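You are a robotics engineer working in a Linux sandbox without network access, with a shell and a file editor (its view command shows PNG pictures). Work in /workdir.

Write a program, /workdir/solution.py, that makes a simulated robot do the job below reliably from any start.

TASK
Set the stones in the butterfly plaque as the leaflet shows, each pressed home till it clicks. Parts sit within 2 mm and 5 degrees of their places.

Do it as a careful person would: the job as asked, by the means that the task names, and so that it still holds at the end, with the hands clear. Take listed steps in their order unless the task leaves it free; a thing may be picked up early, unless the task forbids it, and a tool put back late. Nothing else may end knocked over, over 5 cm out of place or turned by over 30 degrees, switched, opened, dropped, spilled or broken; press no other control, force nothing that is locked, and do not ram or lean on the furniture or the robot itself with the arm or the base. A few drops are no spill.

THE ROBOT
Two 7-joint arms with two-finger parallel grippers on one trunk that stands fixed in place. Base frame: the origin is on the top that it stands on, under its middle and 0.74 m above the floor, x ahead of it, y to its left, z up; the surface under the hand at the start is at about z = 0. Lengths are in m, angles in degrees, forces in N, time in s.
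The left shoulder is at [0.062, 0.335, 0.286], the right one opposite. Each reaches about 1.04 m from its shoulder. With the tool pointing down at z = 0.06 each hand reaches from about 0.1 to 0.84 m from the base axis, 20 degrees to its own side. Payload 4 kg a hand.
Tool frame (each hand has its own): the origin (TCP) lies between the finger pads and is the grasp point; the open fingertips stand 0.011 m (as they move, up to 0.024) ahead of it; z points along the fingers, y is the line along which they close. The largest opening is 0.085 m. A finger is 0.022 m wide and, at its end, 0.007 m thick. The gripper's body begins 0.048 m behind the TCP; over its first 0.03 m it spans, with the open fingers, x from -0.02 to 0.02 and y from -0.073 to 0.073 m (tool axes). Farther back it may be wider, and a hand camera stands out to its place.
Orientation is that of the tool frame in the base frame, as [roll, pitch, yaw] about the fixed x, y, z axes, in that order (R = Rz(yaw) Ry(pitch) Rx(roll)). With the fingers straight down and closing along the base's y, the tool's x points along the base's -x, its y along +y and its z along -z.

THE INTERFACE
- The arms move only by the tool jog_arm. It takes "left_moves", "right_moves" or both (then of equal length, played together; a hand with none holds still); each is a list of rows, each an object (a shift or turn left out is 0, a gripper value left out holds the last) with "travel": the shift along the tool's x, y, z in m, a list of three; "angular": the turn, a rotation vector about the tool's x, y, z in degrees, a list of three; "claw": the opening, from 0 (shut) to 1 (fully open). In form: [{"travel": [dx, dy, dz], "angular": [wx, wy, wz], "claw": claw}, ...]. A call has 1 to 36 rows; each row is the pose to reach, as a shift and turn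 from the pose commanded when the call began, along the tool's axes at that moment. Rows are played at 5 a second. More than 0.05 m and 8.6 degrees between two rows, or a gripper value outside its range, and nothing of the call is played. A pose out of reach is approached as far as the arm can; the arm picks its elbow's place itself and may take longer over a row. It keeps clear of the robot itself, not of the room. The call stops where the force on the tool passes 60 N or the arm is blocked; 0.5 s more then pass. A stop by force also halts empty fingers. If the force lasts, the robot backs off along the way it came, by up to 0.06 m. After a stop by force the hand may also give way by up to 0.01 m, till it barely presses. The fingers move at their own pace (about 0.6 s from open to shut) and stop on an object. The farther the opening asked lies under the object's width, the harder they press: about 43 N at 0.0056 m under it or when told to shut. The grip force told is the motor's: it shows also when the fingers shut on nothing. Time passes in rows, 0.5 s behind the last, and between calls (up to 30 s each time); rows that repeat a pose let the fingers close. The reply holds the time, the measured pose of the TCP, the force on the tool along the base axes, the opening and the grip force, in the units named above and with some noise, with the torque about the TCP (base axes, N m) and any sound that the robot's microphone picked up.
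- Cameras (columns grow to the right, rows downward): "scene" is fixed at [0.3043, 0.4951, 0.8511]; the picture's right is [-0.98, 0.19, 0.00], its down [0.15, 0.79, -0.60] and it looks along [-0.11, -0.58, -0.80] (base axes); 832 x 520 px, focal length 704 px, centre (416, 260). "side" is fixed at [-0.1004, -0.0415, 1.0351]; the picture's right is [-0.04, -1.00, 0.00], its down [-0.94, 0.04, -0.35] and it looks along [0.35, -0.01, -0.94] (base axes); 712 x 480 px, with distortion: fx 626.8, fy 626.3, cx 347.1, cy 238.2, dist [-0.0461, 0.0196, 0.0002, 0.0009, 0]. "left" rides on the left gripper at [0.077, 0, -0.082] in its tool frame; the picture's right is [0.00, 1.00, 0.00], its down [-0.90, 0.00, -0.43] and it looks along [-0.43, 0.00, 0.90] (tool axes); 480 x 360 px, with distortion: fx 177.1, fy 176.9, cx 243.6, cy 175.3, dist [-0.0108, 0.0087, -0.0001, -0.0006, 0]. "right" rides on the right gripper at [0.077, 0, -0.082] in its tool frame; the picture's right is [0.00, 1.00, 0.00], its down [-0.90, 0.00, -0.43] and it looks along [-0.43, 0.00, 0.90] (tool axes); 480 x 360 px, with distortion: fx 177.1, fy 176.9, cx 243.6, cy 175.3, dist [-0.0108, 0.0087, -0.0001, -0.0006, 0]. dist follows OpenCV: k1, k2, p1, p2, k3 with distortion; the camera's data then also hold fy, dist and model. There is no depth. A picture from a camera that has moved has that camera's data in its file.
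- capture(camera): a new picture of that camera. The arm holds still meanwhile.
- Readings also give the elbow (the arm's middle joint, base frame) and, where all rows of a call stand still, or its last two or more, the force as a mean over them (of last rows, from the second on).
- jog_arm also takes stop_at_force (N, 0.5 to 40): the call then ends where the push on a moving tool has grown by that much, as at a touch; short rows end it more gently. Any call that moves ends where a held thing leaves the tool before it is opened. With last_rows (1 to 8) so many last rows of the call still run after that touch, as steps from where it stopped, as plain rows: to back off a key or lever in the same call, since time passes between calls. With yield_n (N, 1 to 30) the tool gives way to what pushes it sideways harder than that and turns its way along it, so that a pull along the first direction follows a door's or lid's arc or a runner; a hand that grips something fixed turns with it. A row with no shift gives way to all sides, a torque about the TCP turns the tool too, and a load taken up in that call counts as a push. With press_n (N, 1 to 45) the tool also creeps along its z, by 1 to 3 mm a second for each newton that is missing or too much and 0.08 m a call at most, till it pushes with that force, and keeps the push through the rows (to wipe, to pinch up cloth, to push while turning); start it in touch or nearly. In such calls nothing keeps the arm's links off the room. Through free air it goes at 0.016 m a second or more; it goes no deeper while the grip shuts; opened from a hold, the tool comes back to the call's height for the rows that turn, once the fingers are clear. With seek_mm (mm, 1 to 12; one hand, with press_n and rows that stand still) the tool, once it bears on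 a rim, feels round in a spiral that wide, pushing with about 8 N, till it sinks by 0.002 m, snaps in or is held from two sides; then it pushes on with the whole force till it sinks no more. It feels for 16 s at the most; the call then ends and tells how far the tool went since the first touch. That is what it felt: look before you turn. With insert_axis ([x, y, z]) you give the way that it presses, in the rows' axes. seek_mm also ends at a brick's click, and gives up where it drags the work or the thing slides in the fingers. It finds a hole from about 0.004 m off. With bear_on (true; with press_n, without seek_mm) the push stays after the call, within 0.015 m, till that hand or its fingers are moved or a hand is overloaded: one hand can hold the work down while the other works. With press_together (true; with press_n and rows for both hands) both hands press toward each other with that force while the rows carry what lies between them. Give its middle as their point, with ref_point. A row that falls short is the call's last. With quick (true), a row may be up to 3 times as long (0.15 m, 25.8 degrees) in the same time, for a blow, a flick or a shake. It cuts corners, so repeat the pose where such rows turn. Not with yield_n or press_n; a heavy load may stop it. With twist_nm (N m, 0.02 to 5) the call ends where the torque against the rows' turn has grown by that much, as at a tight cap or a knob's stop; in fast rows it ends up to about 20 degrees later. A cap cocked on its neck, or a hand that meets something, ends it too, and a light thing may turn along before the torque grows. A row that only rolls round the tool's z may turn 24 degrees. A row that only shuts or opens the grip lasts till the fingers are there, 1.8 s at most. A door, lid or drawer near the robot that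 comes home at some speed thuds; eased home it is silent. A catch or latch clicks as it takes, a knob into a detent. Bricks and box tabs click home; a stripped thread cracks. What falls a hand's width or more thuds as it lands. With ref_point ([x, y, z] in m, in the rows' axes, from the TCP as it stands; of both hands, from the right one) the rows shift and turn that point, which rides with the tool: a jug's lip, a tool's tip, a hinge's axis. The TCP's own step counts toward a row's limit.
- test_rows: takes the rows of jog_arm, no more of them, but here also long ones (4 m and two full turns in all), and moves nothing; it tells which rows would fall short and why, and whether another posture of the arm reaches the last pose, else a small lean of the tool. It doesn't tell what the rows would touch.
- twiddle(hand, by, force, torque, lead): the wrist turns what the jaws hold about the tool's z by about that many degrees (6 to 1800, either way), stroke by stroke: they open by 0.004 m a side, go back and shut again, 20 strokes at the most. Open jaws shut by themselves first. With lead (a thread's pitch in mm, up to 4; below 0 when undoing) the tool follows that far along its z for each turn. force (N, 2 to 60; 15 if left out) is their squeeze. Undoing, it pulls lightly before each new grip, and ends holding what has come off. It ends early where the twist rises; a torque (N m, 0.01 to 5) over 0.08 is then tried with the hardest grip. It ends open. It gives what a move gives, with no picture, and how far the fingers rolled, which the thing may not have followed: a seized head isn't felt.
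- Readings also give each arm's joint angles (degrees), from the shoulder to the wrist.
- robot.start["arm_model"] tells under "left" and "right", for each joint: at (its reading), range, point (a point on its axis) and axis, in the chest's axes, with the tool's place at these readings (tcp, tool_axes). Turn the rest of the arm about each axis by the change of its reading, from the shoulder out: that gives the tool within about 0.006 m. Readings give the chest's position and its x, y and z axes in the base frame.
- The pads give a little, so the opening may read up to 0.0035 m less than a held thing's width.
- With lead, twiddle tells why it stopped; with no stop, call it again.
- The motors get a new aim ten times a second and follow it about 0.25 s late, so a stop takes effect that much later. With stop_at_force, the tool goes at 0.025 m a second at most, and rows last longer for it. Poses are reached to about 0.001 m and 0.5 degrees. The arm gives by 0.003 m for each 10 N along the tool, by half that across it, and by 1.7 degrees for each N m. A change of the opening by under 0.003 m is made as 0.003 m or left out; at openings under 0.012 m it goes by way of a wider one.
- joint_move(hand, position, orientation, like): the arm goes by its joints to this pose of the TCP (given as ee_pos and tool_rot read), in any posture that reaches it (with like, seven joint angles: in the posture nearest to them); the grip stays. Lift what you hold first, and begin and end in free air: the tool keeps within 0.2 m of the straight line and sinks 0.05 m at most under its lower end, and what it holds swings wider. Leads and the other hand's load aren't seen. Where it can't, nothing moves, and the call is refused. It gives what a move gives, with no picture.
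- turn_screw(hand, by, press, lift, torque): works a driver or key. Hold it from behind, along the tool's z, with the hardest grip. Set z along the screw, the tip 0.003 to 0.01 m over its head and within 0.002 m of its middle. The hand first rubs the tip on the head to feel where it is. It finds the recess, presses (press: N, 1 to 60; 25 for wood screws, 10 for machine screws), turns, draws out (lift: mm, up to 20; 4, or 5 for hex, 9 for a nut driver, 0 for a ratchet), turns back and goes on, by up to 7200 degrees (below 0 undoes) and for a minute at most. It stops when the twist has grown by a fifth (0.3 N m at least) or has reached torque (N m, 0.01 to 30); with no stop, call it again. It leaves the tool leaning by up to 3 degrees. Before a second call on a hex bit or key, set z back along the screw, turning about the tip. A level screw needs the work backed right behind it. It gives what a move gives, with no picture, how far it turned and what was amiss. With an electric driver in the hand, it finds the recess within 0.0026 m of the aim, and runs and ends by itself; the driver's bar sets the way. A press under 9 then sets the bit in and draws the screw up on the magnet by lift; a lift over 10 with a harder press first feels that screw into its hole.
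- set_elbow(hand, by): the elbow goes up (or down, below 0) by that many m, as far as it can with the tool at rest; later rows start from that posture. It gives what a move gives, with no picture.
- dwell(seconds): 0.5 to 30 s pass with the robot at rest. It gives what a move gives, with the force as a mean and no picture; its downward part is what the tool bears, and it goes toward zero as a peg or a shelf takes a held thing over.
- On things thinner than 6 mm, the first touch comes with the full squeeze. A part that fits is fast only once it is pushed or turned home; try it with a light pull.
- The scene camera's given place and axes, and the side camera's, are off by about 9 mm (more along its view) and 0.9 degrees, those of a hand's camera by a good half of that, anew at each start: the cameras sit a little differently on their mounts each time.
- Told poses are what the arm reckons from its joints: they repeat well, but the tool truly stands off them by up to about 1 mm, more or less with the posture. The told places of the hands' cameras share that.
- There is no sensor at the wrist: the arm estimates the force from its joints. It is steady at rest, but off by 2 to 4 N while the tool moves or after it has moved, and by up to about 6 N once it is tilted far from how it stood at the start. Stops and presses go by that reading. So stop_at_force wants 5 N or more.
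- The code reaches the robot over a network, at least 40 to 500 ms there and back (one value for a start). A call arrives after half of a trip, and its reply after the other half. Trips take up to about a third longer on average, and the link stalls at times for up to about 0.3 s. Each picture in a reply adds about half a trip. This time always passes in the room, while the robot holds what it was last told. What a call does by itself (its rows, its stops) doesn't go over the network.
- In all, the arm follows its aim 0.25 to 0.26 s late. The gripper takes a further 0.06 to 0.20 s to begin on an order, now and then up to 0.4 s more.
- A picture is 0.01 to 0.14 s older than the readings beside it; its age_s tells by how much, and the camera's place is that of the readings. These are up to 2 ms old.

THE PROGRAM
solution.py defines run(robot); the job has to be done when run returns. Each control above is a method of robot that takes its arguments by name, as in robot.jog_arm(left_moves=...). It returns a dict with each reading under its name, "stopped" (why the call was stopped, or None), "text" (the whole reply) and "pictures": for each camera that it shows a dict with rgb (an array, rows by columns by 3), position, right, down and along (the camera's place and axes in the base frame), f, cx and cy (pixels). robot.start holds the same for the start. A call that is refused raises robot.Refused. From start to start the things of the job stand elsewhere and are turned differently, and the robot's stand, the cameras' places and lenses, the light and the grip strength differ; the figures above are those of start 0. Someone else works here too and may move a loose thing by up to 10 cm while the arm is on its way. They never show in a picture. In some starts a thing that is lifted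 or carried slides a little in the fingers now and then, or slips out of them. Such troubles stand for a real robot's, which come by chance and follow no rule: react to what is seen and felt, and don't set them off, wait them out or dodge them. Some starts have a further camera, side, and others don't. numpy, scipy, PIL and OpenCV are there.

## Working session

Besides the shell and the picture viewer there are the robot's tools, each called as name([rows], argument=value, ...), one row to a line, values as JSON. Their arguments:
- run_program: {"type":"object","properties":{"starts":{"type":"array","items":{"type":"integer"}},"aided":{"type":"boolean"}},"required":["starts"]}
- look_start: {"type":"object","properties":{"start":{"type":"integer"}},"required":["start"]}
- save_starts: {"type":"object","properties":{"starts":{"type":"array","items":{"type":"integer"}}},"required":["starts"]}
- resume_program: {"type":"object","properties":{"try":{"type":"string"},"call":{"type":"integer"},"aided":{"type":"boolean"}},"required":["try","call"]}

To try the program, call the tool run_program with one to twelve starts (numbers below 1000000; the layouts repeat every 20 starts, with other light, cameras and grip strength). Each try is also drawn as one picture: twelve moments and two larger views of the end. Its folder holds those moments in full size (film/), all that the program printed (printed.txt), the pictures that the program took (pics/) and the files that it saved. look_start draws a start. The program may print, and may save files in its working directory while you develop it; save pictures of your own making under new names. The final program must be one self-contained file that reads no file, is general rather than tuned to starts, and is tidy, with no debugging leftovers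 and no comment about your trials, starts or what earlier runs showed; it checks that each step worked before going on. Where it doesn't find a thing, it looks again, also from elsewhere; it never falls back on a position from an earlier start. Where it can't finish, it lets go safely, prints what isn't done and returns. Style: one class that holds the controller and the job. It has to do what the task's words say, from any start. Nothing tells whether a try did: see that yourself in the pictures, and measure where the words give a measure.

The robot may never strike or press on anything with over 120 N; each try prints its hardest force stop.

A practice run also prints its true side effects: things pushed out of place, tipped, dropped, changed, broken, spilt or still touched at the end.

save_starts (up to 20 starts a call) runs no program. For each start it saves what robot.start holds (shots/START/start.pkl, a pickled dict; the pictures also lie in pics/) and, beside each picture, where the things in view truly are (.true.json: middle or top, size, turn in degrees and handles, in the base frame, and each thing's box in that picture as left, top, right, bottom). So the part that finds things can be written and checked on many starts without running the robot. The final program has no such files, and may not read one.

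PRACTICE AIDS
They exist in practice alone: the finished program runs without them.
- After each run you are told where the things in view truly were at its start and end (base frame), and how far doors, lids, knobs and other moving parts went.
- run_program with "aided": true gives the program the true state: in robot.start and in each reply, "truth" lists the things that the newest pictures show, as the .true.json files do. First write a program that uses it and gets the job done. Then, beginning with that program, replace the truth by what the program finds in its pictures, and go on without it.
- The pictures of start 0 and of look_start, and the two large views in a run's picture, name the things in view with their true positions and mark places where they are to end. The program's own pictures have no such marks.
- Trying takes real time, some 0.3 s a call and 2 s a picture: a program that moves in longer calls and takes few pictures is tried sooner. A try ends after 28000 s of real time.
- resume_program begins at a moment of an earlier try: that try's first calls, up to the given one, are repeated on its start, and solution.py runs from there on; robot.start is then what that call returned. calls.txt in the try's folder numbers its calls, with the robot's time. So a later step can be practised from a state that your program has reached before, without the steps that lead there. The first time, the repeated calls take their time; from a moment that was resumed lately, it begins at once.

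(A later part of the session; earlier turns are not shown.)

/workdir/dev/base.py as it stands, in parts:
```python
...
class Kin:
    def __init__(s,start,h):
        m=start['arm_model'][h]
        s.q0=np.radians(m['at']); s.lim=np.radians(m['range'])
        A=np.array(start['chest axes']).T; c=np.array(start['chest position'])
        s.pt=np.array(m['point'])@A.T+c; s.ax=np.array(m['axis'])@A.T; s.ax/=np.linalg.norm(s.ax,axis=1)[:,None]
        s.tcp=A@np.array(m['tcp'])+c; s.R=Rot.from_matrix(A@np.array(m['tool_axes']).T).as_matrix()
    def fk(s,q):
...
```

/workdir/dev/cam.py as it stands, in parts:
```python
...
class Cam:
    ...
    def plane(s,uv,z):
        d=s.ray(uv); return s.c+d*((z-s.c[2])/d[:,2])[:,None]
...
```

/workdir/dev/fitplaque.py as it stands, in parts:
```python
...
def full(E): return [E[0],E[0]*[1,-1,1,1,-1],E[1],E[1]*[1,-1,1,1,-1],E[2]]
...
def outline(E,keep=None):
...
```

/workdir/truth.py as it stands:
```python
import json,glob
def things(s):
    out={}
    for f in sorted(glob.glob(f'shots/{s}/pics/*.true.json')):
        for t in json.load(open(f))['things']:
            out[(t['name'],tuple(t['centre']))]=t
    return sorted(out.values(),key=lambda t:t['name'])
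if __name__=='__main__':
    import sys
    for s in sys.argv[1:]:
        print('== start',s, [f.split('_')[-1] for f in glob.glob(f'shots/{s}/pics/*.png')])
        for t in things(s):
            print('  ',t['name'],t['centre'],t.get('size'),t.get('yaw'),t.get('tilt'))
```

```bash
mkdir -p /workdir/src && cd /workdir && cat > src/a_head.py <<'E'
"""Sets the eleven stones in the butterfly plaque, in the order of the leaflet.

The hand cameras are calibrated on the plaque's outline.  Each stone is measured
from several sides, stood upright if it lies otherwise, and pressed into its
setting till it clicks.  Lengths are in metres, poses are 4 x 4 matrices in the
base frame, and a stone's z axis points from its flat base to its dome.
"""
from itertools import product
from types import SimpleNamespace as Record

import cv2
import numpy as np
from scipy import ndimage
from scipy.spatial.transform import Rotation

MM = 0.001
X, Y, Z = np.eye(3)
HANDS = {"left": 1, "right": -1}

# The robot.
WIDEST = 0.085
PAD_HALF = 0.011
UPPER_ARM, FOREARM, WRIST_TO_TCP = 0.4208, 0.3143, 0.3095
CAMERA_MOUNT = np.array([0.0769, 0.0, -0.0818])
CAMERA_TILT = 25.46
HAND_BALLS = np.array(
    [[0, y, -0.074, 0.030] for y in (-0.024, 0, 0.024)]
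    + [[0.085, 0, -0.097, 0.031], [0.055, 0, -0.105, 0.028], [-0.038, 0, -0.097, 0.028]]
    + [[0.062, y, -0.148, 0.030] for y in (-0.028, 0, 0.028)]
    + [[0, 0, z, 0.052] for z in (-0.122, -0.16, -0.2, -0.24, -0.275)]
    + [[0, 0, -WRIST_TO_TCP, 0.068]])

# The work.  The plaque's x axis points to the butterfly's head.
BLOCK_HALF, BLOCK_TOP = np.array([0.095, 0.115]), 0.024
BOARD_HALF, BOARD_TOP, BOARD_FRAME = np.array([0.080, 0.0575]), 0.010, 0.006
PLAQUE_HALF, PLAQUE_TOP, RIM_TOP = np.array([0.070, 0.096]), 0.0267, 0.0305
PLAQUE_OVALS = [(32.0, 50.2, 51.77, 28.98, 54.85), (32.0, -50.2, 51.77, 28.98, -54.85),
                (-32.41, 38.11, 45.83, 25.07, 137.81), (-32.41, -38.11, 45.83, 25.07, -137.81),
                (0.0, 0.0, 65.24, 14.75, 0.0)]
LEAFLET_LEAN = 24
STEPS = [("orange", 9, 0), ("orange", -37, 0), ("black", 49, 0), ("teal", 26, 42), ("teal", 26, -42),
         ("purple", -24, 36), ("purple", -24, -36), ("pink", 50, 76), ("pink", 50, -76),
         ("white", -54, 56), ("white", -54, -56)]
STONE_HEIGHT = 0.016
STONE_HALF = {kind: np.array(half) * MM for kind, half in dict(
    orange=(13, 9), black=(8, 8), teal=(13, 13), purple=(9, 9), pink=(8, 8), white=(8, 8)).items()}
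E
cat > src/b_geo.py <<'E'


# ---------------------------------------------------------------- poses and solids

def length(vectors):
    return np.linalg.norm(vectors, axis=-1)


def unit(vectors):
    return vectors / length(vectors)[..., None]


def turn(vectors):
    """Rotation matrices of rotation vectors given in radians."""
    vectors = np.asarray(vectors, float)
    angle = length(vectors)[..., None, None] / np.pi
    cross = np.cross(np.eye(3), vectors[..., None, :])
    return np.eye(3) + np.sinc(angle) * cross + 0.5 * np.sinc(angle / 2) ** 2 * (cross @ cross)


def about(axis, degrees):
    return turn(np.multiply.outer(np.radians(degrees), axis))


def turn_vector(rotations):
    return Rotation.from_matrix(rotations).as_rotvec()


def pose(place=(0, 0, 0), rotation=np.eye(3)):
    result = np.zeros(np.broadcast_shapes(np.shape(place)[:-1], np.shape(rotation)[:-2]) + (4, 4))
    result[..., :3, :3], result[..., :3, 3], result[..., 3, 3] = rotation, place, 1
    return result


def shifted(poses, shift):
    return pose(poses[..., :3, 3] + shift, poses[..., :3, :3])


def placed(poses, points):
    """Points given in the frames of the poses, in the base frame."""
    return points @ np.swapaxes(poses[..., :3, :3], -1, -2) + poses[..., None, :3, 3]


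def between(start, goal, shares):
    """Poses on the straight way from start to goal."""
    swing = turn_vector(start[:3, :3].T @ goal[:3, :3])
    return pose(start[:3, 3] + np.outer(shares, goal[:3, 3] - start[:3, 3]),
                start[:3, :3] @ turn(np.outer(shares, swing)))


def apart(start, goal):
    """The distance and the angle, in degrees, between two poses."""
    return (length(goal[:3, 3] - start[:3, 3]),
            np.degrees(length(turn_vector(start[:3, :3].T @ goal[:3, :3]))))


def downward(heading, lean=0):
    """The tool pointing down, its camera toward the heading and raised by the lean."""
    return about(Z, heading) @ np.diag([1.0, -1.0, -1.0]) @ about(Y, lean)


def solid(frame, half, rounding=0.0):
    """A box whose edges along z are rounded."""
    return Record(inverse=np.linalg.inv(frame), half=np.asarray(half, float), rounding=rounding)


def slab(frame, half, top):
    """A box that stands on the table under the frame."""
    return solid(pose([*frame[:2, 3], 0], frame[:3, :3]), [*half, top])


def distance_to(body, points):
    """Signed distances from the points to a solid."""
    beyond = np.abs(points @ body.inverse[:3, :3].T + body.inverse[:3, 3]) - body.half
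    a, b, c = beyond[..., 0] + body.rounding, beyond[..., 1] + body.rounding, beyond[..., 2]
    side = np.hypot(a.clip(0), b.clip(0)) + np.maximum(a, b).clip(None, 0) - body.rounding
    return np.hypot(side.clip(0), c.clip(0)) + np.maximum(side, c).clip(None, 0)


def stone_solid(stone):
    half = STONE_HALF[stone.kind]
    return solid(stone.pose, [*half, STONE_HEIGHT / 2], 0 if stone.kind == "purple" else half[1])


# ---------------------------------------------------------------- the arms

def arm_model(start, hand):
    model = start["arm_model"][hand]
    chest = pose(start["chest position"], np.array(start["chest axes"]).T)
    tool = pose(model["tcp"], Rotation.from_matrix(np.array(model["tool_axes"]).T).as_matrix())
    return Record(side=HANDS[hand], at=np.radians(model["at"]), limits=np.radians(model["range"]).T,
                  points=placed(chest, np.array(model["point"])), tool=chest @ tool,
                  axes=unit(np.array(model["axis"]) @ chest[:3, :3].T))


def forward(arm, joints):
    """Tool poses, joint points and joint axes for rows of joint angles."""
    turns = turn((joints - arm.at)[..., None] * arm.axes)
    links = pose(arm.points - (turns @ arm.points[..., None])[..., 0], turns)
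    for i in range(1, 7):
        links[:, i] = links[:, i - 1] @ links[:, i]
    points = (links[..., :3, :3] @ arm.points[..., None])[..., 0] + links[..., :3, 3]
    return links[:, 6] @ arm.tool, points, (links[..., :3, :3] @ arm.axes[..., None])[..., 0]


def follow(arm, joints, goals, rounds=3):
    """The least joint motion toward the goals, as the arm makes it, and where it got there."""
    for _ in range(rounds):
        tool, points, axes = forward(arm, joints)
        error = np.c_[goals[:, :3, 3] - tool[:, :3, 3],
                      turn_vector(goals[:, :3, :3] @ np.swapaxes(tool[:, :3, :3], 1, 2))]
        rates = np.concatenate([np.cross(axes, tool[:, None, :3, 3] - points), axes], axis=2)
        gram = np.swapaxes(rates, 1, 2) @ rates + 1e-5 * np.eye(6)
        joints = joints + (rates @ np.linalg.solve(gram, error[..., None]))[..., 0]
    return joints, length(error) < 0.002


def in_range(arm, joints, margin):
    low, high = arm.limits
    return np.all((joints > low + np.radians(margin)) & (joints < high - np.radians(margin)), axis=-1)


def postures(arm, goals, swivels=(0, -40, 40)):
    """Elbow-up joint angles that reach the goals, with the index of the goal for each."""
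    index = np.repeat(np.arange(len(goals)), 2 * len(swivels))
    swivel, flip = np.tile(np.array(list(product(np.radians(swivels), (1, -1)))), (len(goals), 1)).T
    goals = goals[index]
    x, y, z = (goals[:, :3, 3] - WRIST_TO_TCP * goals[:, :3, 2] - arm.points[1]).T
    bend = np.arccos(np.clip((x * x + y * y + z * z - UPPER_ARM ** 2 - FOREARM ** 2)
                             / (2 * UPPER_ARM * FOREARM), -1, 1))
    out, aside = FOREARM * np.sin(bend) * [np.cos(swivel), np.sin(swivel)]
    ahead = np.sqrt((x * x + y * y - aside ** 2).clip(0))
    joints = np.zeros((len(goals), 7))
    joints[:, 0] = np.arctan2(aside, ahead) - np.arctan2(arm.side * y, x)
    joints[:, 1] = np.arctan2(ahead, z) - np.arctan2(out, UPPER_ARM + FOREARM * np.cos(bend))
    joints[:, 2], joints[:, 3] = swivel, bend
    wrist = np.swapaxes(forward(arm, joints)[0][:, :3, :3], 1, 2) @ goals[:, :3, :3]
    joints[:, 4] = arm.side * np.arctan2(-flip * wrist[:, 1, 2], -flip * wrist[:, 0, 2])
    joints[:, 5] = flip * np.arccos(wrist[:, 2, 2].clip(-1, 1))
    joints[:, 6] = arm.side * np.arctan2(-flip * wrist[:, 2, 1], flip * wrist[:, 2, 0])
    keep = in_range(arm, joints, 6) & (np.abs(joints[:, [0, 4]]).max(axis=1) < np.radians(140))
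    if not keep.any():
        return joints[keep], index[keep]
    joints, reached = follow(arm, joints[keep], goals[keep])
    reached &= in_range(arm, joints, 6) & (np.abs(joints[:, 5]) > np.radians(10))
    return joints[reached], index[keep][reached]


def slide(arm, joints, goal):
    """The joint angles along a straight jog to the goal, or None if the arm can't follow it."""
    start = forward(arm, joints[None])[0][0]
    distance, angle = apart(start, goal)
    path = [joints]
    for step in between(start, goal, np.linspace(0, 1, 2 + int(max(distance / 0.015, angle / 4))))[1:]:
        after, reached = follow(arm, path[-1][None], step[None])
        if not (reached[0] and in_range(arm, after[0], 3)) or np.abs(after - path[-1]).max() > 0.25:
            return None
        path.append(after[0])
    return np.array(path)


def tip_reach(opening):
    """How far the fingertips stand ahead of the TCP."""
    return np.sqrt(0.0575 ** 2 - (opening / 2 - 0.0057) ** 2) - 0.033


def hand_balls(opening):
    """Balls (x, y, z, radius) that cover the hand, in the tool frame."""
    pad = [(x, y, -z, 0) for x, y, z in product(np.linspace(-11, 11, 5), (0, 7.5), (0, 8, 16))]
    links = [(x, 7, -27, 8) for x in (-6, 6)] + [(x, 12, -42, 12) for x in (-5, 5)] + [(0, 15, -59, 21)]
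    finger = np.array(pad + links) * MM + [0, opening / 2, tip_reach(opening), 0]
    finger = np.vstack([finger, [0, 0.040 + opening / 4, -0.066, 0.020]])
    return np.vstack([finger, finger * [1, -1, 1, 1], HAND_BALLS])


def link_balls(points):
    """Balls that cover the upper arm and the forearm, for rows of joint points."""
    shoulder, elbow, wrist = points[:, 1, None], points[:, 3, None], points[:, 5, None]
    share = np.linspace(0, 1, 6)[:, None]
    return (np.concatenate([elbow + 0.6 * share[::-1] * (shoulder - elbow),
                            elbow + 0.85 * share * (wrist - elbow)], axis=1), np.full(12, 0.068))
E
cat > src/d_move.py <<'E'


class Jeweller:
    """The controller of the two arms, and the job."""

    def __init__(self, robot):
        self.robot, self.reply = robot, robot.start
        self.arms = {hand: arm_model(robot.start, hand) for hand in HANDS}
        self.drift = {hand: np.zeros(3) for hand in HANDS}
        self.mount = {hand: np.zeros(6) for hand in HANDS}
        self.ordered = {hand: self.told(hand) for hand in HANDS}
        self.hand = "left"
        self.plaque = self.block = self.leaflet = self.held = None
        self.boards, self.loose, self.seated = [], [], {}

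    # ------------------------------------------------------------ readings

    def told(self, hand):
        rotation = Rotation.from_euler("xyz", self.reply[hand + "_tool_rot"], degrees=True)
        return pose(self.reply[hand + "_ee_pos"], rotation.as_matrix())

    def tool(self):
        """The working hand's pose, in step with the place that its camera tells."""
        return shifted(self.told(self.hand), self.drift[self.hand])

    def joints(self, hand=None):
        return np.radians(self.reply[(hand or self.hand) + "_joint angles"])

    def opening(self):
        return self.reply[self.hand + "_opening"]

    def force(self):
        return np.array(self.reply[self.hand + "_ft_force"])

    # ------------------------------------------------------------ what is in the way

    def furniture(self):
        """The robot's stand, the table with what stands on it, and the bounds of the work space."""
        bodies = [solid(pose([0, 0, -1]), [3, 3, 1]), slab(pose([-0.025, 0, 0]), [0.105, 0.05], 0.14),
                  solid(pose([-0.014, 0, 0.13], about(Y, -14.5)), [0.03, 0.03, 1], 0.03)]
        for arm in self.arms.values():
            x, y = arm.points[0, :2]
            bodies += [solid(pose([x, y, 0]), [0.051, 0.051, 0.3], 0.051),
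                       solid(pose([x, y, 0.286]), [0.075, 0.075, 0.07], 0.075)]
        if self.block is None:
            return bodies + [slab(pose([1.45, 0, 0]), [1, 3], 0.29), slab(pose(), [3, 3], 0.12)]
        x, y = self.block[:2, 3]
        bodies += [slab(self.block, BLOCK_HALF, BLOCK_TOP), slab(self.plaque, PLAQUE_HALF, RIM_TOP),
                   slab(pose([x + 1.34, 0, 0]), [1, 3], 3)]
        for side in (1, -1):
            bodies += [slab(pose([0, y + side * 1.69, 0]), [3, 1], 3),
                       slab(pose([x + 1, y + side * 1.37, 0]), [1, 1], 0.08)]
        bodies += [slab(board, BOARD_HALF, BOARD_TOP) for board in self.boards]
        foot = pose([x + 0.12, y, 0]) if self.leaflet is None else self.leaflet
        return bodies + [solid(foot @ pose(rotation=about(Y, LEAFLET_LEAN)) @ pose([0.997, 0, 0]),
                               [1, 0.25 if self.leaflet is not None else 1, 0.31])]

    def obstacles(self, but=None):
        stones = self.loose + list(self.seated.values())
        return self.furniture() + [stone_solid(stone) for stone in stones
                                   if stone is not but and stone is not self.held]

    def hand_room(self, tools, opening, bodies):
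        """The hand's least distance from the bodies, for each tool pose."""
        balls = hand_balls(opening)
        centres = placed(tools, balls[:, :3])
        room = np.full(len(tools), np.inf)
        for body in bodies:
            near = distance_to(body, tools[:, :3, 3]) < 0.07
            room[near] = np.minimum(room[near], (distance_to(body, centres[near]) - balls[:, 3]).min(axis=1))
            large = balls[:, 3] > 0.015
            room = np.minimum(room, (distance_to(body, centres[:, large]) - balls[large, 3]).min(axis=1))
        return room

    def arm_balls(self, hand, joints):
        tools, points, _ = forward(self.arms[hand], joints)
        centres, radii = link_balls(points)
        balls = np.vstack([HAND_BALLS, [0, 0, -0.02, 0.06]])
        return np.concatenate([centres, placed(tools, balls[:, :3])], axis=1), np.r_[radii, balls[:, 3]]

    def arm_room(self, hand, joints, other=None):
        """The arm's least distance from the furniture, from itself and from the other arm."""
        centres, radii = self.arm_balls(hand, joints)
        room = np.min([(distance_to(body, centres[:, :12]) - radii[:12]).min(axis=1)
                       for body in self.furniture()], axis=0)
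        own = length(centres[:, 12:, None] - centres[:, None, :4]) - radii[12:, None] - radii[:4]
        idle = "left" if hand == "right" else "right"
        if other is None:
            other = self.joints(idle) if hand == self.hand else self.parking(idle)[1]
        there, sizes = self.arm_balls(idle, other[None])
        across = length(centres[:, :, None] - there[0]) - radii[:, None] - sizes
        return np.min([room, own.min(axis=(1, 2)) + 0.01, across.min(axis=(1, 2))], axis=0)

    def is_clear(self, path, margin):
        """Whether the working arm passes along the joint path with that much room round the hand."""
        if path is None:
            return False
        tools = forward(self.arms[self.hand], path)[0]
        return (self.hand_room(tools, self.opening(), self.obstacles()).min() > margin
                and self.arm_room(self.hand, path).min() > 0)

    def reachable(self, hand, goals):
        """For each goal the handiest clear posture, and its cost, which is infinite if there is none."""
        best, cost = np.zeros((len(goals), 7)), np.full(len(goals), np.inf)
        joints, index = postures(self.arms[hand], goals) if len(goals) else ([], [])
        if len(joints):
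            low, high = self.arms[hand].limits
            cramped = (0.35 - np.minimum(joints - low, high - joints)).clip(0).sum(axis=1)
            room = self.arm_room(hand, joints)
            costs = (0.3 * np.abs(joints - self.joints(hand)).max(axis=1) + 0.5 * np.abs(joints[:, 2])
                     + 3 * cramped + 20 * (0.03 - room).clip(0) + 0.8 * (hand != self.hand))
            for i in np.argsort(-costs):
                if room[i] > 0.004:
                    best[index[i]], cost[index[i]] = joints[i], costs[i]
        return best, cost

    # ------------------------------------------------------------ moving

    def send(self, poses, opening=None, **options):
        """Plays the poses as rows and tells whether they ran to their end."""
        hand = self.hand
        poses = shifted(poses, -self.drift[hand])
        steps = np.linalg.inv(self.ordered[hand]) @ poses
        rows = [dict(travel=step[:3, 3].tolist(), angular=np.degrees(turn_vector(step[:3, :3])).tolist())
                for step in steps]
        if opening is not None:
            rows[0]["claw"] = float(np.clip(opening / WIDEST, 0, 1))
        self.reply = self.robot.jog_arm(**{hand + "_moves": rows}, **options)
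        self.ordered[hand] = self.told(hand) if self.reply["stopped"] else poses[-1]
        return not self.reply["stopped"]

    def aim(self):
        return shifted(self.ordered[self.hand], self.drift[self.hand])

    def jog(self, goal, opening=None, stride=0.045, **options):
        """Goes straight to the goal, easing in at the end; False if the call was stopped."""
        distance, angle = apart(self.aim(), goal)
        count = max(1, int(np.ceil(max(distance / stride, angle / 8))))
        shares = np.r_[np.arange(1, count), count - 0.25, count, count] / count
        return self.send(between(self.aim(), goal, shares), opening, **options)

    def move(self, goal, opening=None):
        """Jogs through free air and makes sure that the hand arrived."""
        went = self.jog(goal, opening)
        distance, angle = apart(self.tool(), goal)
        if not went or distance > 0.005 or angle > 3:
            self.ordered[self.hand] = self.told(self.hand)
            raise RuntimeError("the %s hand did not arrive" % self.hand)

    def set_opening(self, opening):
        self.send(self.aim()[None], opening)

    def swing(self, path):
        """Goes along a straight joint path, in pieces over which the tool hardly bows."""
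        pieces = 1 + int(np.abs(path[-1] - path[0])[:6].max() / np.radians(70))
        for joints in np.linspace(path[0], path[-1], pieces + 1)[1:]:
            goal = forward(self.arms[self.hand], joints[None])[0][0]
            angles = Rotation.from_matrix(goal[:3, :3]).as_euler("xyz", degrees=True)
            self.reply = self.robot.joint_move(hand=self.hand, position=goal[:3, 3].tolist(),
                                               orientation=angles.tolist(), like=np.degrees(joints).tolist())
            self.ordered[self.hand] = self.told(self.hand)
            if self.reply["stopped"]:
                raise RuntimeError("the %s arm was stopped on its way" % self.hand)

    def travel(self, goal, posture):
        """Takes the hand to the goal, in about the given posture, clear of everything."""
        arm, here, start = self.arms[self.hand], self.tool(), self.joints()
        margin = 0.008 + (0.012 if self.held else 0)

        def joint_path(first, last):
            return np.linspace(first, last, 2 + int(np.abs(last - first).max() / 0.04))

        def lifted(tool, height):
            return shifted(tool, Z * max(0, height - tool[2, 3]))

        def is_direct(path, last):
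            return self.is_clear(path, margin) and np.abs(path[-1] - last).max() < 0.4

        if is_direct(slide(arm, start, goal), posture):
            return self.move(goal)
        detours = [[], [self.parking(self.hand)[1]]]
        detours += [[np.radians([swing, 0, 0, 100, 0, 70, 0]) + (start + posture) / 2 * [0, 0, 0, 0, 0, 0, 1]]
                    for swing in (0, 30, 60)]
        for detour, height in product(detours, (0, 0.09, 0.14, 0.2, 0.3)):
            above, over = lifted(here, height), lifted(goal, height)
            up, down = slide(arm, start, above), slide(arm, posture, over)
            if up is None or not self.is_clear(up[-1:], margin) or not self.is_clear(down, 0):
                continue
            stops = [up[-1], *detour, down[-1]]
            legs = [joint_path(first, last) for first, last in zip(stops, stops[1:])]
            direct = not detour and is_direct(slide(arm, up[-1], over), down[-1])
            if direct or all(self.is_clear(leg, margin + 0.012) for leg in legs):
                if above[2, 3] > here[2, 3]:
                    self.move(above)
                if direct:
                    self.move(over)
                for leg in [] if direct else legs:
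                    self.swing(leg)
                return self.move(goal)
        raise RuntimeError("no clear way for the %s hand" % self.hand)

    def parking(self, hand):
        joints = np.radians([-20, -12, 0, 102, 0, 90, -20])
        return forward(self.arms[hand], joints[None])[0][0], joints

    def park(self):
        if np.abs(self.joints() - self.parking(self.hand)[1]).max() > 0.15:
            self.travel(*self.parking(self.hand))

    def use(self, hand):
        """Makes that hand the working one, after the other has made room."""
        if hand != self.hand:
            self.park()
            self.hand = hand

    def make_room(self):
        """Draws both hands up and back from where they start, and parks them."""
        for hand in HANDS:
            self.hand = hand
            place = self.tool()[:3, 3]
            self.move(pose([min(place[0], 0.38), place[1], 0.40], self.tool()[:3, :3]), WIDEST)
        for hand in sorted(HANDS, key=lambda hand: -HANDS[hand] * self.told(hand)[1, 3]):
            self.hand = hand
            self.park()
E
cat > /tmp/a.py <<'E'
import pickle,time
exec(''.join(open('/workdir/src/'+f).read() for f in('a_head.py','b_geo.py','d_move.py')))
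np.set_printoptions(suppress=True,linewidth=150,precision=3)
st=pickle.load(open('shots/0/start.pkl','rb'))
J=Jeweller(Record(start=st))
for h in HANDS:
    a=J.arms[h]; print(forward(a,J.joints(h)[None])[0][0]-J.told(h)); print(J.parking(h)[0],forward(a,J.parking(h)[1][None])[1][0])
    G=pose([0.28,0.05*HANDS[h],0.05],downward(np.arange(0,360,30)*HANDS[h],-20))
    t=time.time();q,i=postures(a,G);print(time.time()-t); print(np.c_[i,np.degrees(q).round()][:12], np.abs(forward(a,q)[0]-G[i]).max())
E
python3 /tmp/a.py
```

```text
[[ 0.    -0.001  0.002  0.   ]
 [-0.001 -0.    -0.001 -0.   ]
 [-0.002 -0.001  0.     0.001]
 [ 0.     0.     0.     0.   ]]
[[ 0.766  0.643  0.     0.274]
 [ 0.643 -0.766 -0.     0.406]
 [-0.     0.    -1.     0.388]
 [ 0.     0.     0.     1.   ]] [[ 0.06   0.33   0.158]
 [ 0.058  0.335  0.286]
 [ 0.015  0.326  0.492]
 [-0.024  0.305  0.697]
 [ 0.174  0.371  0.697]
 [ 0.274  0.407  0.697]
 [ 0.274  0.406  0.53 ]]
0.0019664764404296875
[[   0.   41.   40.    0.  110.  -18.   48.  -27.]
 [   0.   15.   47.  -39.  108.   18.   48.  -61.]
 [   0.   67.   45.   41.  111.  -44.   61.   -0.]
 [   1.   36.   36.    0.  118.  -31.   38.  -40.]
 [   1.    9.   44.  -39.  117.   13.   34.  -83.]
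 [   1.   64.   42.   41.  119.  -55.   56.  -15.]
 [   1.   64.   42.   41.  119.  125.  -56.  165.]
 [   2.   35.   33.    0.  128.  -51.   26.  -47.]
 [   2.   35.   33.    0.  128.  129.  -26.  133.]
 [   2.    6.   41.  -39.  127.   16.   17. -113.]
 [   2.   64.   38.   41.  129.  -70.   47.  -27.]
 [   2.   64.   38.   41.  129.  110.  -47.  152.]] 7.999999618313325e-08
[[ 0.    -0.    -0.001  0.   ]
 [-0.     0.     0.001  0.   ]
 [ 0.001  0.001 -0.    -0.001]
 [ 0.     0.     0.     0.   ]]
[[ 0.766 -0.643 -0.     0.274]
 [-0.643 -0.766  0.    -0.406]
 [-0.     0.    -1.     0.388]
 [ 0.     0.     0.     1.   ]] [[ 0.06  -0.33   0.158]
 [ 0.058 -0.335  0.286]
 [ 0.015 -0.326  0.492]
 [-0.024 -0.305  0.697]
 [ 0.174 -0.37   0.697]
 [ 0.274 -0.406  0.697]
 [ 0.274 -0.406  0.53 ]]
0.0016736984252929688
[[   0.   41.   40.    0.  110.  -18.   48.  -27.]
 [   0.   15.   47.  -39.  109.   18.   48.  -61.]
 [   0.   67.   45.   41.  111.  -44.   61.   -0.]
 [   1.   36.   36.    0.  118.  -31.   38.  -40.]
 [   1.    9.   44.  -39.  117.   13.   34.  -83.]
 [   1.   64.   42.   41.  119.  -55.   56.  -15.]
 [   1.   64.   42.   41.  119.  125.  -56.  165.]
 [   2.   34.   33.    0.  128.  -51.   26.  -47.]
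 [   2.   35.   33.    0.  128.  129.  -26.  133.]
 [   2.    6.   41.  -39.  127.   16.   17. -113.]
 [   2.   64.   38.   41.  129.  -70.   47.  -27.]
 [   2.   64.   38.   41.  129.  110.  -47.  152.]] 7.999981743722628e-08
```

```bash
cd /workdir && sed -i 's/joints = np.radians(\[-20, -12, 0, 102, 0, 90, -20\])/joints = np.radians([-32, -14, 0, 94, 0, 100, 32])/' src/d_move.py && cat > src/c_see.py <<'E'


# ---------------------------------------------------------------- pictures

def mounted(told, mount):
    """A camera's pose, corrected by the shift and the turn of its mount."""
    return told @ pose(mount[:3], turn(mount[3:]))


def project(view, points, camera=None):
    camera = view.camera if camera is None else camera
    local = (points - camera[:3, 3]) @ camera[:3, :3]
    x, y = np.moveaxis(local[..., :2] / local[..., 2:].clip(0.005), -1, 0).clip(-2.5, 2.5)
    k1, k2, p1, p2, k3 = view.dist
    r = x * x + y * y
    bulge = 1 + r * (k1 + r * (k2 + r * k3))
    return view.centre + view.focal * np.stack([x * bulge + 2 * p1 * x * y + p2 * (r + 2 * x * x),
                                                y * bulge + 2 * p2 * x * y + p1 * (r + 2 * y * y)], -1)


def rays(view, pixels):
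    flat = (np.asarray(pixels, float) - view.centre) / view.focal
    flat = cv2.undistortPoints(flat.reshape(-1, 1, 2), np.eye(3), view.dist).reshape(flat.shape)
    return unit(np.concatenate([flat, np.ones_like(flat[..., :1])], -1)) @ view.camera[:3, :3].T


def on_level(view, pixels, height):
    """Where the rays through the pixels meet a level plane."""
    ways, eye = rays(view, pixels), view.camera[:3, 3]
    return eye + ways * ((height - eye[2]) / ways[..., 2:].clip(None, -0.05))


def sample(image, pixels):
    """The image's values at the pixels, which may lie between its own; zero outside."""
    where = np.moveaxis(pixels, -1, 0)[::-1]
    if image.ndim == 2:
        return ndimage.map_coordinates(image, where, order=1)
    return np.stack([ndimage.map_coordinates(layer, where, order=1) for layer in np.moveaxis(image, -1, 0)], -1)


def free_pixels(view, tool, opening, margin):
    """1 where the picture isn't covered by the camera's own hand."""
    free = np.ones(view.rgb.shape[:2], np.uint8)
    balls = hand_balls(opening)[:-len(HAND_BALLS)]
    centres = placed(tool, balls[:, :3])
    pixels = project(view, centres)
    radii = view.focal[0] * balls[:, 3] / ((centres - view.camera[:3, 3]) @ view.camera[:3, 2])
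    ring = about(Z, np.arange(0, 360, 30))[:, :2, 0]
    for finger in np.split(pixels[:, None] + (radii[:, None, None] + margin) * ring, 2):
        for part in (finger[:32], finger[30:]):
            cv2.fillConvexPoly(free, cv2.convexHull(part.reshape(-1, 2).astype(np.int32)), 0)
    free[305:] = 0
    return free.astype(np.float32)


def in_sight(eyes, points, bodies, skip=0.002):
    """Whether nothing stands between each point and the eye that looks at it."""
    way = points[..., None, :] + (skip + np.arange(0, 0.12, 0.003))[:, None] * unit(eyes - points)[..., None, :]
    clear = np.ones(way.shape[:-2], bool)
    for body in bodies:
        if distance_to(body, points).min() < 0.12:
            clear &= distance_to(body, way).min(axis=-1) > 0
    return clear
E
cat > src/e_look.py <<'E'

    # ------------------------------------------------------------ looking

    def look(self):
        """Takes a picture with the working hand's camera."""
        hand = self.hand
        picture = self.robot.capture(camera=hand)["pictures"][hand]
        axes = np.array([picture["right"], picture["down"], picture["along"]]).T
        told = pose(picture["position"], Rotation.from_matrix(axes).as_matrix())
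        reading = self.told(hand)
        self.drift[hand] = told[:3, 3] - placed(reading, CAMERA_MOUNT[None])[0]
        view = Record(hand=hand, told=told, camera=mounted(told, self.mount[hand]), rgb=picture["rgb"],
                      focal=np.array([picture["f"], picture.get("fy", picture["f"])]),
                      centre=np.array([picture["cx"], picture["cy"]]),
                      dist=np.array(picture.get("dist", np.zeros(5)), float))
        view.free = free_pixels(view, self.tool(), self.opening(), 5 if self.mount[hand].any() else 16)
        return view

    def viewpoints(self, target, slants, heights, leans, hands=HANDS, stone=None):
        """Sets of tool poses that show the target, each set for one hand in one attitude, best first.

        A slant is the target's offset from under the camera, toward the fingers and sideways,
        as a share of the camera's height.  Of the tool's heights the first that is clear is taken.
        """
        attitudes = list(product(range(0, 360, 30), leans))
        plans = np.array([(*attitude, *slant, height) for attitude in attitudes
                          for slant in slants for height in heights], float)
        rotation = downward(plans[:, 0], plans[:, 1])
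        rise = plans[:, 4] + (rotation @ CAMERA_MOUNT)[:, 2] - target[2]
        eyes = target + rise[:, None] * (about(Z, plans[:, 0]) @ np.c_[plans[:, 2:4], np.ones(len(plans)), ][..., None])[..., 0]
        tools = pose(eyes - rotation @ CAMERA_MOUNT, rotation)
        local = ((target - eyes)[:, None] @ rotation @ about(Y, -CAMERA_TILT))[:, 0]
        low, aside = -local[:, 0] / local[:, 2], np.abs(local[:, 1] / local[:, 2])
        good = (rise > 0.06) & (low > -0.8) & (aside < 1.1) & (low < np.where(aside < 0.1, 0.48, -0.03))
        good[good] = self.hand_room(tools[good], WIDEST, self.obstacles()) > 0.012
        good[good] = in_sight(eyes[good], target[None], self.obstacles(but=stone), 0.012)
        sets = []
        for hand in hands:
            joints, cost = np.zeros((len(plans), 7)), np.full(len(plans), np.inf)
            joints[good], cost[good] = self.reachable(hand, tools[good])
            options = np.arange(len(plans)).reshape(len(attitudes), len(slants), len(heights))
            for (heading, _), rows in zip(attitudes, options):
                chosen = [row[np.isfinite(cost[row])][0] for row in rows if np.isfinite(cost[row]).any()]
                if chosen:
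                    worth = np.sqrt(rise[good].min() / rise[chosen]).sum() - 0.5 * cost[chosen].mean()
                    sets.append(Record(hand=hand, heading=heading, worth=worth,
                                       stops=list(zip(tools[chosen], joints[chosen]))))
        return sorted(sets, key=lambda found: -found.worth)

    def visit(self, viewpoints):
        """Takes a picture from each pose of a set."""
        self.use(viewpoints.hand)
        views = []
        for tool, joints in viewpoints.stops:
            self.travel(tool, joints)
            views.append(self.look())
        return views
E
python3 - <<'E'
import re
s=open('/workdir/src/e_look.py').read()
s=s.replace("        eyes = target + rise[:, None] * (about(Z, plans[:, 0]) @ np.c_[plans[:, 2:4], np.ones(len(plans)), ][..., None])[..., 0]\n",
"        slopes = np.c_[plans[:, 2:4], np.ones(len(plans))]\n        eyes = target + rise[:, None] * (about(Z, plans[:, 0]) @ slopes[..., None])[..., 0]\n")
open('/workdir/src/e_look.py','w').write(s)
E
cat > dev/collect.py <<'E'

import pickle, time
SLANTS=[(0.1,0),(0.25,0.95),(1.05,0),(0.25,-0.95),(-0.7,0)]
class Dev(Jeweller):
    def __init__(s,robot):
        super().__init__(robot); s.log=[]; s.tag=None; s.truth={}
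    def look(s):
        cap=s.robot.capture
        class P:
            def capture(_,camera):
                s.cap=cap(camera=camera); return s.cap
        r=s.robot; s.robot=P()
        try: v=super().look()
        finally: s.robot=r
        T=s.cap.get('truth',[])
        if isinstance(T,dict): T=T.get('things',T)
        s.seen=T
        d=dict(vars(v)); d.pop('free'); d['rgb']=cv2.imencode('.png',d['rgb'])[1].tobytes()
        s.log.append(dict(tag=s.tag,view=d,tool=s.tool(),opening=s.opening(),truth=T))
        return v
    def learn(s):
        for t in s.seen:
            if not any(u['name']==t['name'] and length(np.subtract(u['centre'],t['centre']))<.004 for u in s.truth.values()): s.truth[len(s.truth)]=t
        s.boards=[];s.loose=[]
        for t in s.truth.values():
            c=np.array(t['centre']); n=t['name']
            if n=='setting block': s.block=pose([c[0],c[1],0],about(Z,t['yaw']+90)); s.plaque=s.block@pose([.001,0,0])
            if n=='stone board': s.boards.append(pose([c[0],c[1],0],about(Z,t['yaw']+90)))
            if n.endswith('leaflet'): s.leaflet=pose([c[0],c[1],0],about(Z,t['yaw']+90))@pose([-.097,0,0])
            if n.endswith(' stone'): s.loose.append(Record(kind=n.split()[0],pose=pose(c),t=t))
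    def main(s):
        s.make_room(); print('parked',s.reply['clock'])
        s.use('left')
        for y in (0.06,-0.12):
            g=pose([.3,y,.33],downward(0)); q,c=s.reachable('left',g[None]); s.tag=('over',y); s.travel(g,q[0]); s.look(); s.learn()
        c=s.block[:3,3]+Z*PLAQUE_TOP
        for hand in HANDS:
            s.use(hand)
            for k,(hd,lean,h,sl) in enumerate([(0,0,.17,.25),(-90,0,.10,.2),(-150,0,.10,.1),(30,0,.10,.1),(-60,-25,.12,.6),(-60,25,.09,-.2)]):
                R=downward(hd*HANDS[hand],lean); rise=h+(R@CAMERA_MOUNT)[2]-c[2]
                g=pose(c+rise*(about(Z,hd*HANDS[hand])@[sl,0,1])-R@CAMERA_MOUNT,R); q,co=s.reachable(hand,g[None]); s.tag=('cal',k)
                if np.isinf(co[0]) or s.hand_room(g[None],WIDEST,s.obstacles())[0]<.012: print('skip',hand,k); continue
                s.travel(g,q[0]); s.look(); s.learn()
        print('cal',s.reply['clock'])
        for dy,dx in ((-.21,-.07),(-.21,.07),(.21,.07),(.21,-.07)):
            V=s.viewpoints(s.block[:3,3]+[dx,dy,0],[(0.1,0)],(.13,.17),(0,)); s.tag=('survey',dx,dy)
            s.visit(V[0]); s.learn()
        print('survey',s.reply['clock'],len(s.loose))
        for st in sorted(s.loose,key=lambda u:-u.pose[1,3]):
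            st=[u for u in s.loose if u.t is st.t][0]
            t0=time.time(); V=s.viewpoints(st.pose[:3,3],SLANTS,(.055,.075,.10),(-20,0,25,45),stone=st); t0=time.time()-t0
            V2=[v for v in V if abs((v.heading-V[0].heading+180)%360-180)>=90]
            for k,v in enumerate([V[0]]+V2[:1]):
                s.tag=('stone',st.t,k)
                try: s.visit(v)
                except RuntimeError as e: print('ERR',st.kind,k,e,s.reply['text'][:150])
            if len(V[0].stops)<4: print(st.kind,st.t['centre'],len(V[0].stops),'%.1f'%t0)
        s.park(); print('end',s.reply['clock'])
def run(robot):
    d=Dev(robot)
    try: d.main()
    finally: pickle.dump(d.log,open('log.pkl','wb'))
E
cat > build.sh <<'E'
#!/bin/sh
cd /workdir; cat src/[a-y]_*.py ${1:-src/z_run.py} > solution.py; python3 -m py_compile solution.py
E
chmod +x build.sh; ./build.sh dev/collect.py
cat > dev/fake.py <<'E'
"""kinematic stand-in for the robot, for checking planning code offline"""
import sys,pickle; sys.path.insert(0,'/workdir')
import solution as S, numpy as np
from truth import things
from scipy.spatial.transform import Rotation
class Fake:
    class Refused(Exception): pass
    def __init__(s,n):
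        s.start=pickle.load(open(f'/workdir/shots/{n}/start.pkl','rb')); s.T=things(n); s.arms={h:S.arm_model(s.start,h) for h in S.HANDS}
        s.q={h:np.radians(s.start[h+'_joint angles']) for h in S.HANDS}; s.w={h:.085 for h in S.HANDS}; s.t=0; s.calls=0; s.start={**s.start,**s.rep()}
    def tool(s,h): return S.forward(s.arms[h],s.q[h][None])[0][0]
    def rep(s):
        r=dict(clock=round(s.t,1),stopped=None,text=''); s.calls+=1
        for h in S.HANDS:
            T=s.tool(h); r.update({h+'_ee_pos':T[:3,3],h+'_tool_rot':Rotation.from_matrix(T[:3,:3]).as_euler('xyz',degrees=True),h+'_joint angles':np.degrees(s.q[h]),h+'_opening':s.w[h],h+'_ft_force':[0,0,0]})
        return r
    def jog_arm(s,**k):
        h='left' if 'left_moves' in k else 'right'; T=s.tool(h); assert len(k[h+'_moves'])<=36
        for r in k[h+'_moves']:
            p=S.slide(s.arms[h],s.q[h],T@S.pose(r['travel'],S.turn(np.radians(r['angular']))))
            if p is None: print('SHORT'); break
            s.q[h]=p[-1]; s.t+=.2
            if 'claw' in r: s.w[h]=r['claw']*.085
        s.t+=.8; return s.rep()
    def joint_move(s,hand,position,orientation,like):
        s.t+=1.2+np.abs(np.degrees(s.q[hand])-like).max()/20; s.q[hand]=np.radians(like); return s.rep()
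    def capture(s,camera):
        C=s.tool(camera)@S.pose(S.CAMERA_MOUNT,Rotation.from_euler('xyz',[-25.46,0,90],degrees=True).as_matrix())
        p=dict(s.start['pictures'][camera],position=C[:3,3],right=C[:3,0],down=C[:3,1],along=C[:3,2])
        return dict(pictures={camera:p},truth=s.T)
if __name__=='__main__':
    import os,time; os.chdir('/tmp')
    import truth; 
    for n in sys.argv[1:]:
        os.chdir('/workdir'); f=Fake(int(n)); os.chdir('/tmp'); t=time.time(); print('==',n); S.run(f); print(f.calls,'calls %.1f s'%(time.time()-t))
E
python3 dev/fake.py 0 3 8
```

```text
== 0
parked 22.9
skip left 4
skip left 5
skip right 5
cal 104.8Traceback (most recent call last):
  File "/workdir/dev/fake.py", line 35, in <module>
    os.chdir('/workdir'); f=Fake(int(n)); os.chdir('/tmp'); t=time.time(); print('==',n); S.run(f); print(f.calls,'calls %.1f s'%(time.time()-t))
                                                                                          ~~~~~^^^
  File "/workdir/solution.py", line 633, in run
    try: d.main()
         ~~~~~~^^
  File "/workdir/solution.py", line 619, in main
    s.visit(V[0]); s.learn()
            ~^^^
IndexError: list index out of range
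```

```bash
cd /workdir && sed -i 's/\[dx,dy,0\]/[dx,dy,0.03]/' dev/collect.py && ./build.sh dev/collect.py && python3 dev/fake.py 0 3 8 9 16 4
```

```text
== 0
parked 22.9
skip left 4
skip left 5
skip right 5
cal 104.8Traceback (most recent call last):
  File "/workdir/dev/fake.py", line 35, in <module>
    os.chdir('/workdir'); f=Fake(int(n)); os.chdir('/tmp'); t=time.time(); print('==',n); S.run(f); print(f.calls,'calls %.1f s'%(time.time()-t))
                                                                                          ~~~~~^^^
  File "/workdir/solution.py", line 633, in run
    try: d.main()
         ~~~~~~^^
  File "/workdir/solution.py", line 619, in main
    s.visit(V[0]); s.learn()
            ~^^^
IndexError: list index out of range
```

```bash
cd /workdir && cat > /tmp/a.py <<'E'
import sys; sys.path.insert(0,'dev')
from fake import *
from solution import *
f=Fake(0); d=Dev(f); d.make_room(); d.look(); d.learn()
np.set_printoptions(suppress=True,linewidth=150,precision=3)
T=pose([.16,-.28,.13],downward(np.arange(0,360,60)))
for b in d.obstacles(): print(np.linalg.inv(b.inverse)[:3,3],b.half,d.hand_room(T,WIDEST,[b]))
print(d.reachable('left',T)); print(postures(d.arms['left'],T))
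E
python3 /tmp/a.py | head -60
```

```text
[ 0.  0. -1.] [3. 3. 1.] [0.157 0.157 0.157 0.157 0.157 0.157]
[-0.025  0.     0.   ] [0.105 0.05  0.14 ] [0.173 0.186 0.152 0.173 0.186 0.196]
[-0.014  0.     0.13 ] [0.03 0.03 1.  ] [0.235 0.233 0.195 0.231 0.233 0.244]
[0.06 0.33 0.  ] [0.051 0.051 0.3  ] [0.487 0.472 0.457 0.487 0.51  0.504]
[0.06  0.33  0.286] [0.075 0.075 0.07 ] [0.463 0.448 0.433 0.463 0.482 0.48 ]
[ 0.06 -0.33  0.  ] [0.051 0.051 0.3  ] [ 0.     0.004 -0.02  -0.037 -0.035 -0.02 ]
[ 0.06  -0.33   0.286] [0.075 0.075 0.07 ] [-0.024 -0.02  -0.015 -0.061 -0.059 -0.015]
[ 0.23 -0.07  0.  ] [0.095 0.115 0.024] [0.137 0.148 0.146 0.137 0.148 0.146]
[ 0.231 -0.07   0.   ] [0.07  0.096 0.03 ] [0.137 0.157 0.149 0.137 0.157 0.149]
[1.57 0.   0.  ] [1. 3. 3.] [0.294 0.325 0.337 0.342 0.337 0.325]
[0.   1.62 0.  ] [3. 1. 3.] [0.819 0.795 0.795 0.819 0.832 0.832]
[1.23 1.3  0.  ] [1.   1.   0.08] [0.515 0.497 0.508 0.515 0.541 0.539]
[ 0.   -1.76  0.  ] [3. 1. 3.] [0.399 0.412 0.412 0.399 0.375 0.375]
[ 1.23 -1.44  0.  ] [1.   1.   0.08] [0.137 0.144 0.173 0.137 0.144 0.142]
[0.22  0.135 0.   ] [0.08  0.058 0.01 ] [0.323 0.326 0.327 0.323 0.349 0.348]
[ 1.306  0.081 -0.406] [1.   0.25 0.31] [0.219 0.247 0.236 0.264 0.247 0.236]
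[0.329 0.08  0.008] [0.008 0.008 0.008] [0.354 0.34  0.359 0.354 0.382 0.359]
[0.188 0.202 0.008] [0.013 0.009 0.008] [0.426 0.421 0.425 0.426 0.457 0.452]
[ 0.309 -0.256  0.013] [0.013 0.009 0.008] [0.182 0.165 0.158 0.189 0.165 0.158]
[0.168 0.082 0.018] [0.008 0.008 0.008] [0.312 0.316 0.318 0.312 0.342 0.34 ]
[ 0.241 -0.198  0.008] [0.008 0.008 0.008] [0.158 0.173 0.15  0.158 0.173 0.15 ]
[0.238 0.113 0.018] [0.009 0.009 0.008] [0.346 0.34  0.355 0.346 0.38  0.366]
[ 0.155 -0.349  0.009] [0.009 0.009 0.008] [0.14  0.149 0.147 0.14  0.149 0.147]
[0.252 0.161 0.018] [0.013 0.013 0.008] [0.389 0.379 0.397 0.389 0.421 0.408]
[ 0.167 -0.294  0.018] [0.013 0.013 0.008] [0.134 0.134 0.138 0.134 0.134 0.138]
[0.114 0.184 0.008] [0.008 0.008 0.008] [0.412 0.414 0.406 0.412 0.436 0.446]
[ 0.131 -0.219  0.008] [0.008 0.008 0.008] [0.142 0.144 0.158 0.142 0.144 0.158]
(array([[0., 0., 0., 0., 0., 0., 0.],
       [0., 0., 0., 0., 0., 0., 0.],
       [0., 0., 0., 0., 0., 0., 0.],
       [0., 0., 0., 0., 0., 0., 0.],
       [0., 0., 0., 0., 0., 0., 0.],
       [0., 0., 0., 0., 0., 0., 0.]]), array([inf, inf, inf, inf, inf, inf]))
(array([[ 1.406,  0.883, -0.001,  1.058,  0.   ,  1.201, -1.406],
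       [ 1.127,  0.986, -0.695,  1.04 ,  0.588,  1.295, -1.738],
       [ 1.705,  0.949,  0.703,  1.077, -0.577,  1.298, -1.072],
       [ 1.406,  0.883, -0.001,  1.058,  0.   ,  1.201, -2.454],
       [ 1.127,  0.986, -0.695,  1.04 ,  0.588,  1.295, -2.785],
       [ 1.705,  0.949,  0.703,  1.077, -0.577,  1.298, -2.12 ],
       [ 1.406,  0.883, -0.001,  1.058,  0.   ,  1.201,  2.782],
       [ 1.127,  0.986, -0.695,  1.04 ,  0.588,  1.295,  2.451],
       [ 1.406,  0.883, -0.001,  1.058,  0.   ,  1.201,  1.735],
       [ 1.127,  0.986, -0.695,  1.04 ,  0.588,  1.295,  1.404],
       [ 1.705,  0.949,  0.703,  1.077, -0.577,  1.298,  2.069],
       [ 1.406,  0.883, -0.001,  1.058,  0.   ,  1.201,  0.688],
       [ 1.127,  0.986, -0.695,  1.04 ,  0.588,  1.295,  0.357],
       [ 1.705,  0.949,  0.703,  1.077, -0.577,  1.298,  1.022],
       [ 1.406,  0.883, -0.001,  1.058,  0.   ,  1.201, -0.359],
       [ 1.127,  0.986, -0.695,  1.04 ,  0.588,  1.295, -0.691],
       [ 1.705,  0.949,  0.703,  1.077, -0.577,  1.298, -0.025]]), array([0, 0, 0, 1, 1, 1, 2, 2, 3, 3, 3, 4, 4, 4, 5, 5, 5]))
```

```bash
cd /workdir && sed -i 's/(.13,.17),(0,))/(.13,.17,.10),(0,25,-20))/' dev/collect.py && ./build.sh dev/collect.py && python3 dev/fake.py 0 3 8 9 16 4
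```

```text
== 0
parked 22.9
skip left 4
skip left 5
skip right 5
cal 104.8Traceback (most recent call last):
  File "/workdir/dev/fake.py", line 35, in <module>
    os.chdir('/workdir'); f=Fake(int(n)); os.chdir('/tmp'); t=time.time(); print('==',n); S.run(f); print(f.calls,'calls %.1f s'%(time.time()-t))
                                                                                          ~~~~~^^^
  File "/workdir/solution.py", line 633, in run
    try: d.main()
         ~~~~~~^^
  File "/workdir/solution.py", line 619, in main
    s.visit(V[0]); s.learn()
            ~^^^
IndexError: list index out of range
```

```bash
cd /workdir && cat > /tmp/a.py <<'E'
import sys; sys.path.insert(0,'dev')
from fake import *
from solution import *
import solution
f=Fake(0); d=Dev(f); d.make_room(); d.look(); d.learn()
import inspect
def tr(frame,ev,arg):
    if frame.f_code.co_name=='viewpoints':
        def l(frame,ev,arg):
            g=frame.f_locals.get('good')
            if g is not None and 'sets' not in frame.f_locals: print(frame.f_lineno,g.sum())
            return l
        return l
sys.settrace(tr)
print(len(d.viewpoints(np.array([.16,-.28,.03]),[(0.1,0)],(.13,.17,.10),(0,25,-20))))
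E
python3 /tmp/a.py | head -60; grep -n "good\[good\]" solution.py
```

```text
550 72
551 0
552 0
0
550:        good[good] = self.hand_room(tools[good], WIDEST, self.obstacles()) > 0.012
551:        good[good] = in_sight(eyes[good], target[None], self.obstacles(but=stone), 0.012)
```

```bash
cd /workdir && python3 - <<'E'
s=open('dev/collect.py').read()
s=s.replace("V=s.viewpoints(s.block[:3,3]+[dx,dy,0.03],[(0.1,0)],(.13,.17,.10),(0,25,-20));","V=next(V for sl in ((.1,0),(.35,0),(.5,0)) for V in [s.viewpoints(s.block[:3,3]+[dx,dy,0.03],[sl],(.13,.17,.10),(0,25,-20))] if V);")
open('dev/collect.py','w').write(s)
E
./build.sh dev/collect.py && python3 dev/fake.py 0 3 8 9 16 4
```

```text
== 0
parked 22.9
skip left 4
skip left 5
skip right 5
cal 104.8Traceback (most recent call last):
  File "/workdir/dev/fake.py", line 35, in <module>
    os.chdir('/workdir'); f=Fake(int(n)); os.chdir('/tmp'); t=time.time(); print('==',n); S.run(f); print(f.calls,'calls %.1f s'%(time.time()-t))
                                                                                          ~~~~~^^^
  File "/workdir/solution.py", line 633, in run
    try: d.main()
         ~~~~~~^^
  File "/workdir/solution.py", line 618, in main
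    V=next(V for sl in ((.1,0),(.35,0),(.5,0)) for V in [s.viewpoints(s.block[:3,3]+[dx,dy,0.03],[sl],(.13,.17,.10),(0,25,-20))] if V); s.tag=('survey',dx,dy)
StopIteration
```

```bash
cd /workdir && sed -i 's/for sl in ((.1,0),(.35,0),(.5,0))/for sl in ((.1,0),(-.35,0),(.1,.5),(.1,-.5))/' dev/collect.py && ./build.sh dev/collect.py && python3 dev/fake.py 0 3 8 9 16 4
```

```text
== 0
parked 22.9
skip left 4
skip left 5
skip right 5
cal 104.8
survey 128.4 11
ERR orange 0 no clear way for the right hand 
orange [0.188, 0.202, 0.008] 2 0.1
ERR white 1 no clear way for the right hand 
white [0.114, 0.184, 0.008] 2 0.1
teal [0.252, 0.161, 0.018] 3 0.1
purple [0.238, 0.113, 0.018] 3 0.1
pink [0.168, 0.082, 0.018] 3 0.1
ERR black 1 no clear way for the left hand 
black [0.329, 0.08, 0.008] 3 0.1
ERR pink 0 no clear way for the left hand 
ERR pink 1 no clear way for the left hand 
pink [0.241, -0.198, 0.008] 2 0.1
ERR white 0 no clear way for the left hand 
white [0.131, -0.219, 0.008] 2 0.1
ERR orange 1 no clear way for the right hand 
orange [0.309, -0.256, 0.013] 3 0.1
ERR teal 0 no clear way for the left hand 
teal [0.167, -0.294, 0.018] 2 0.0
ERR purple 0 no clear way for the left hand 
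purple [0.155, -0.349, 0.009] 1 0.0
end 346.8
113 calls 9.8 s
== 3
parked 20.2
skip left 4
skip left 5
skip right 4
skip right 5
cal 97.5Traceback (most recent call last):
  File "/workdir/dev/fake.py", line 35, in <module>
    os.chdir('/workdir'); f=Fake(int(n)); os.chdir('/tmp'); t=time.time(); print('==',n); S.run(f); print(f.calls,'calls %.1f s'%(time.time()-t))
                                                                                          ~~~~~^^^
  File "/workdir/solution.py", line 633, in run
    try: d.main()
         ~~~~~~^^
  File "/workdir/solution.py", line 619, in main
    s.visit(V[0]); s.learn()
    ~~~~~~~^^^^^^
  File "/workdir/solution.py", line 570, in visit
    self.travel(tool, joints)
    ~~~~~~~~~~~^^^^^^^^^^^^^^
  File "/workdir/solution.py", line 490, in travel
    raise RuntimeError("no clear way for the %s hand" % self.hand)
RuntimeError: no clear way for the right hand
```

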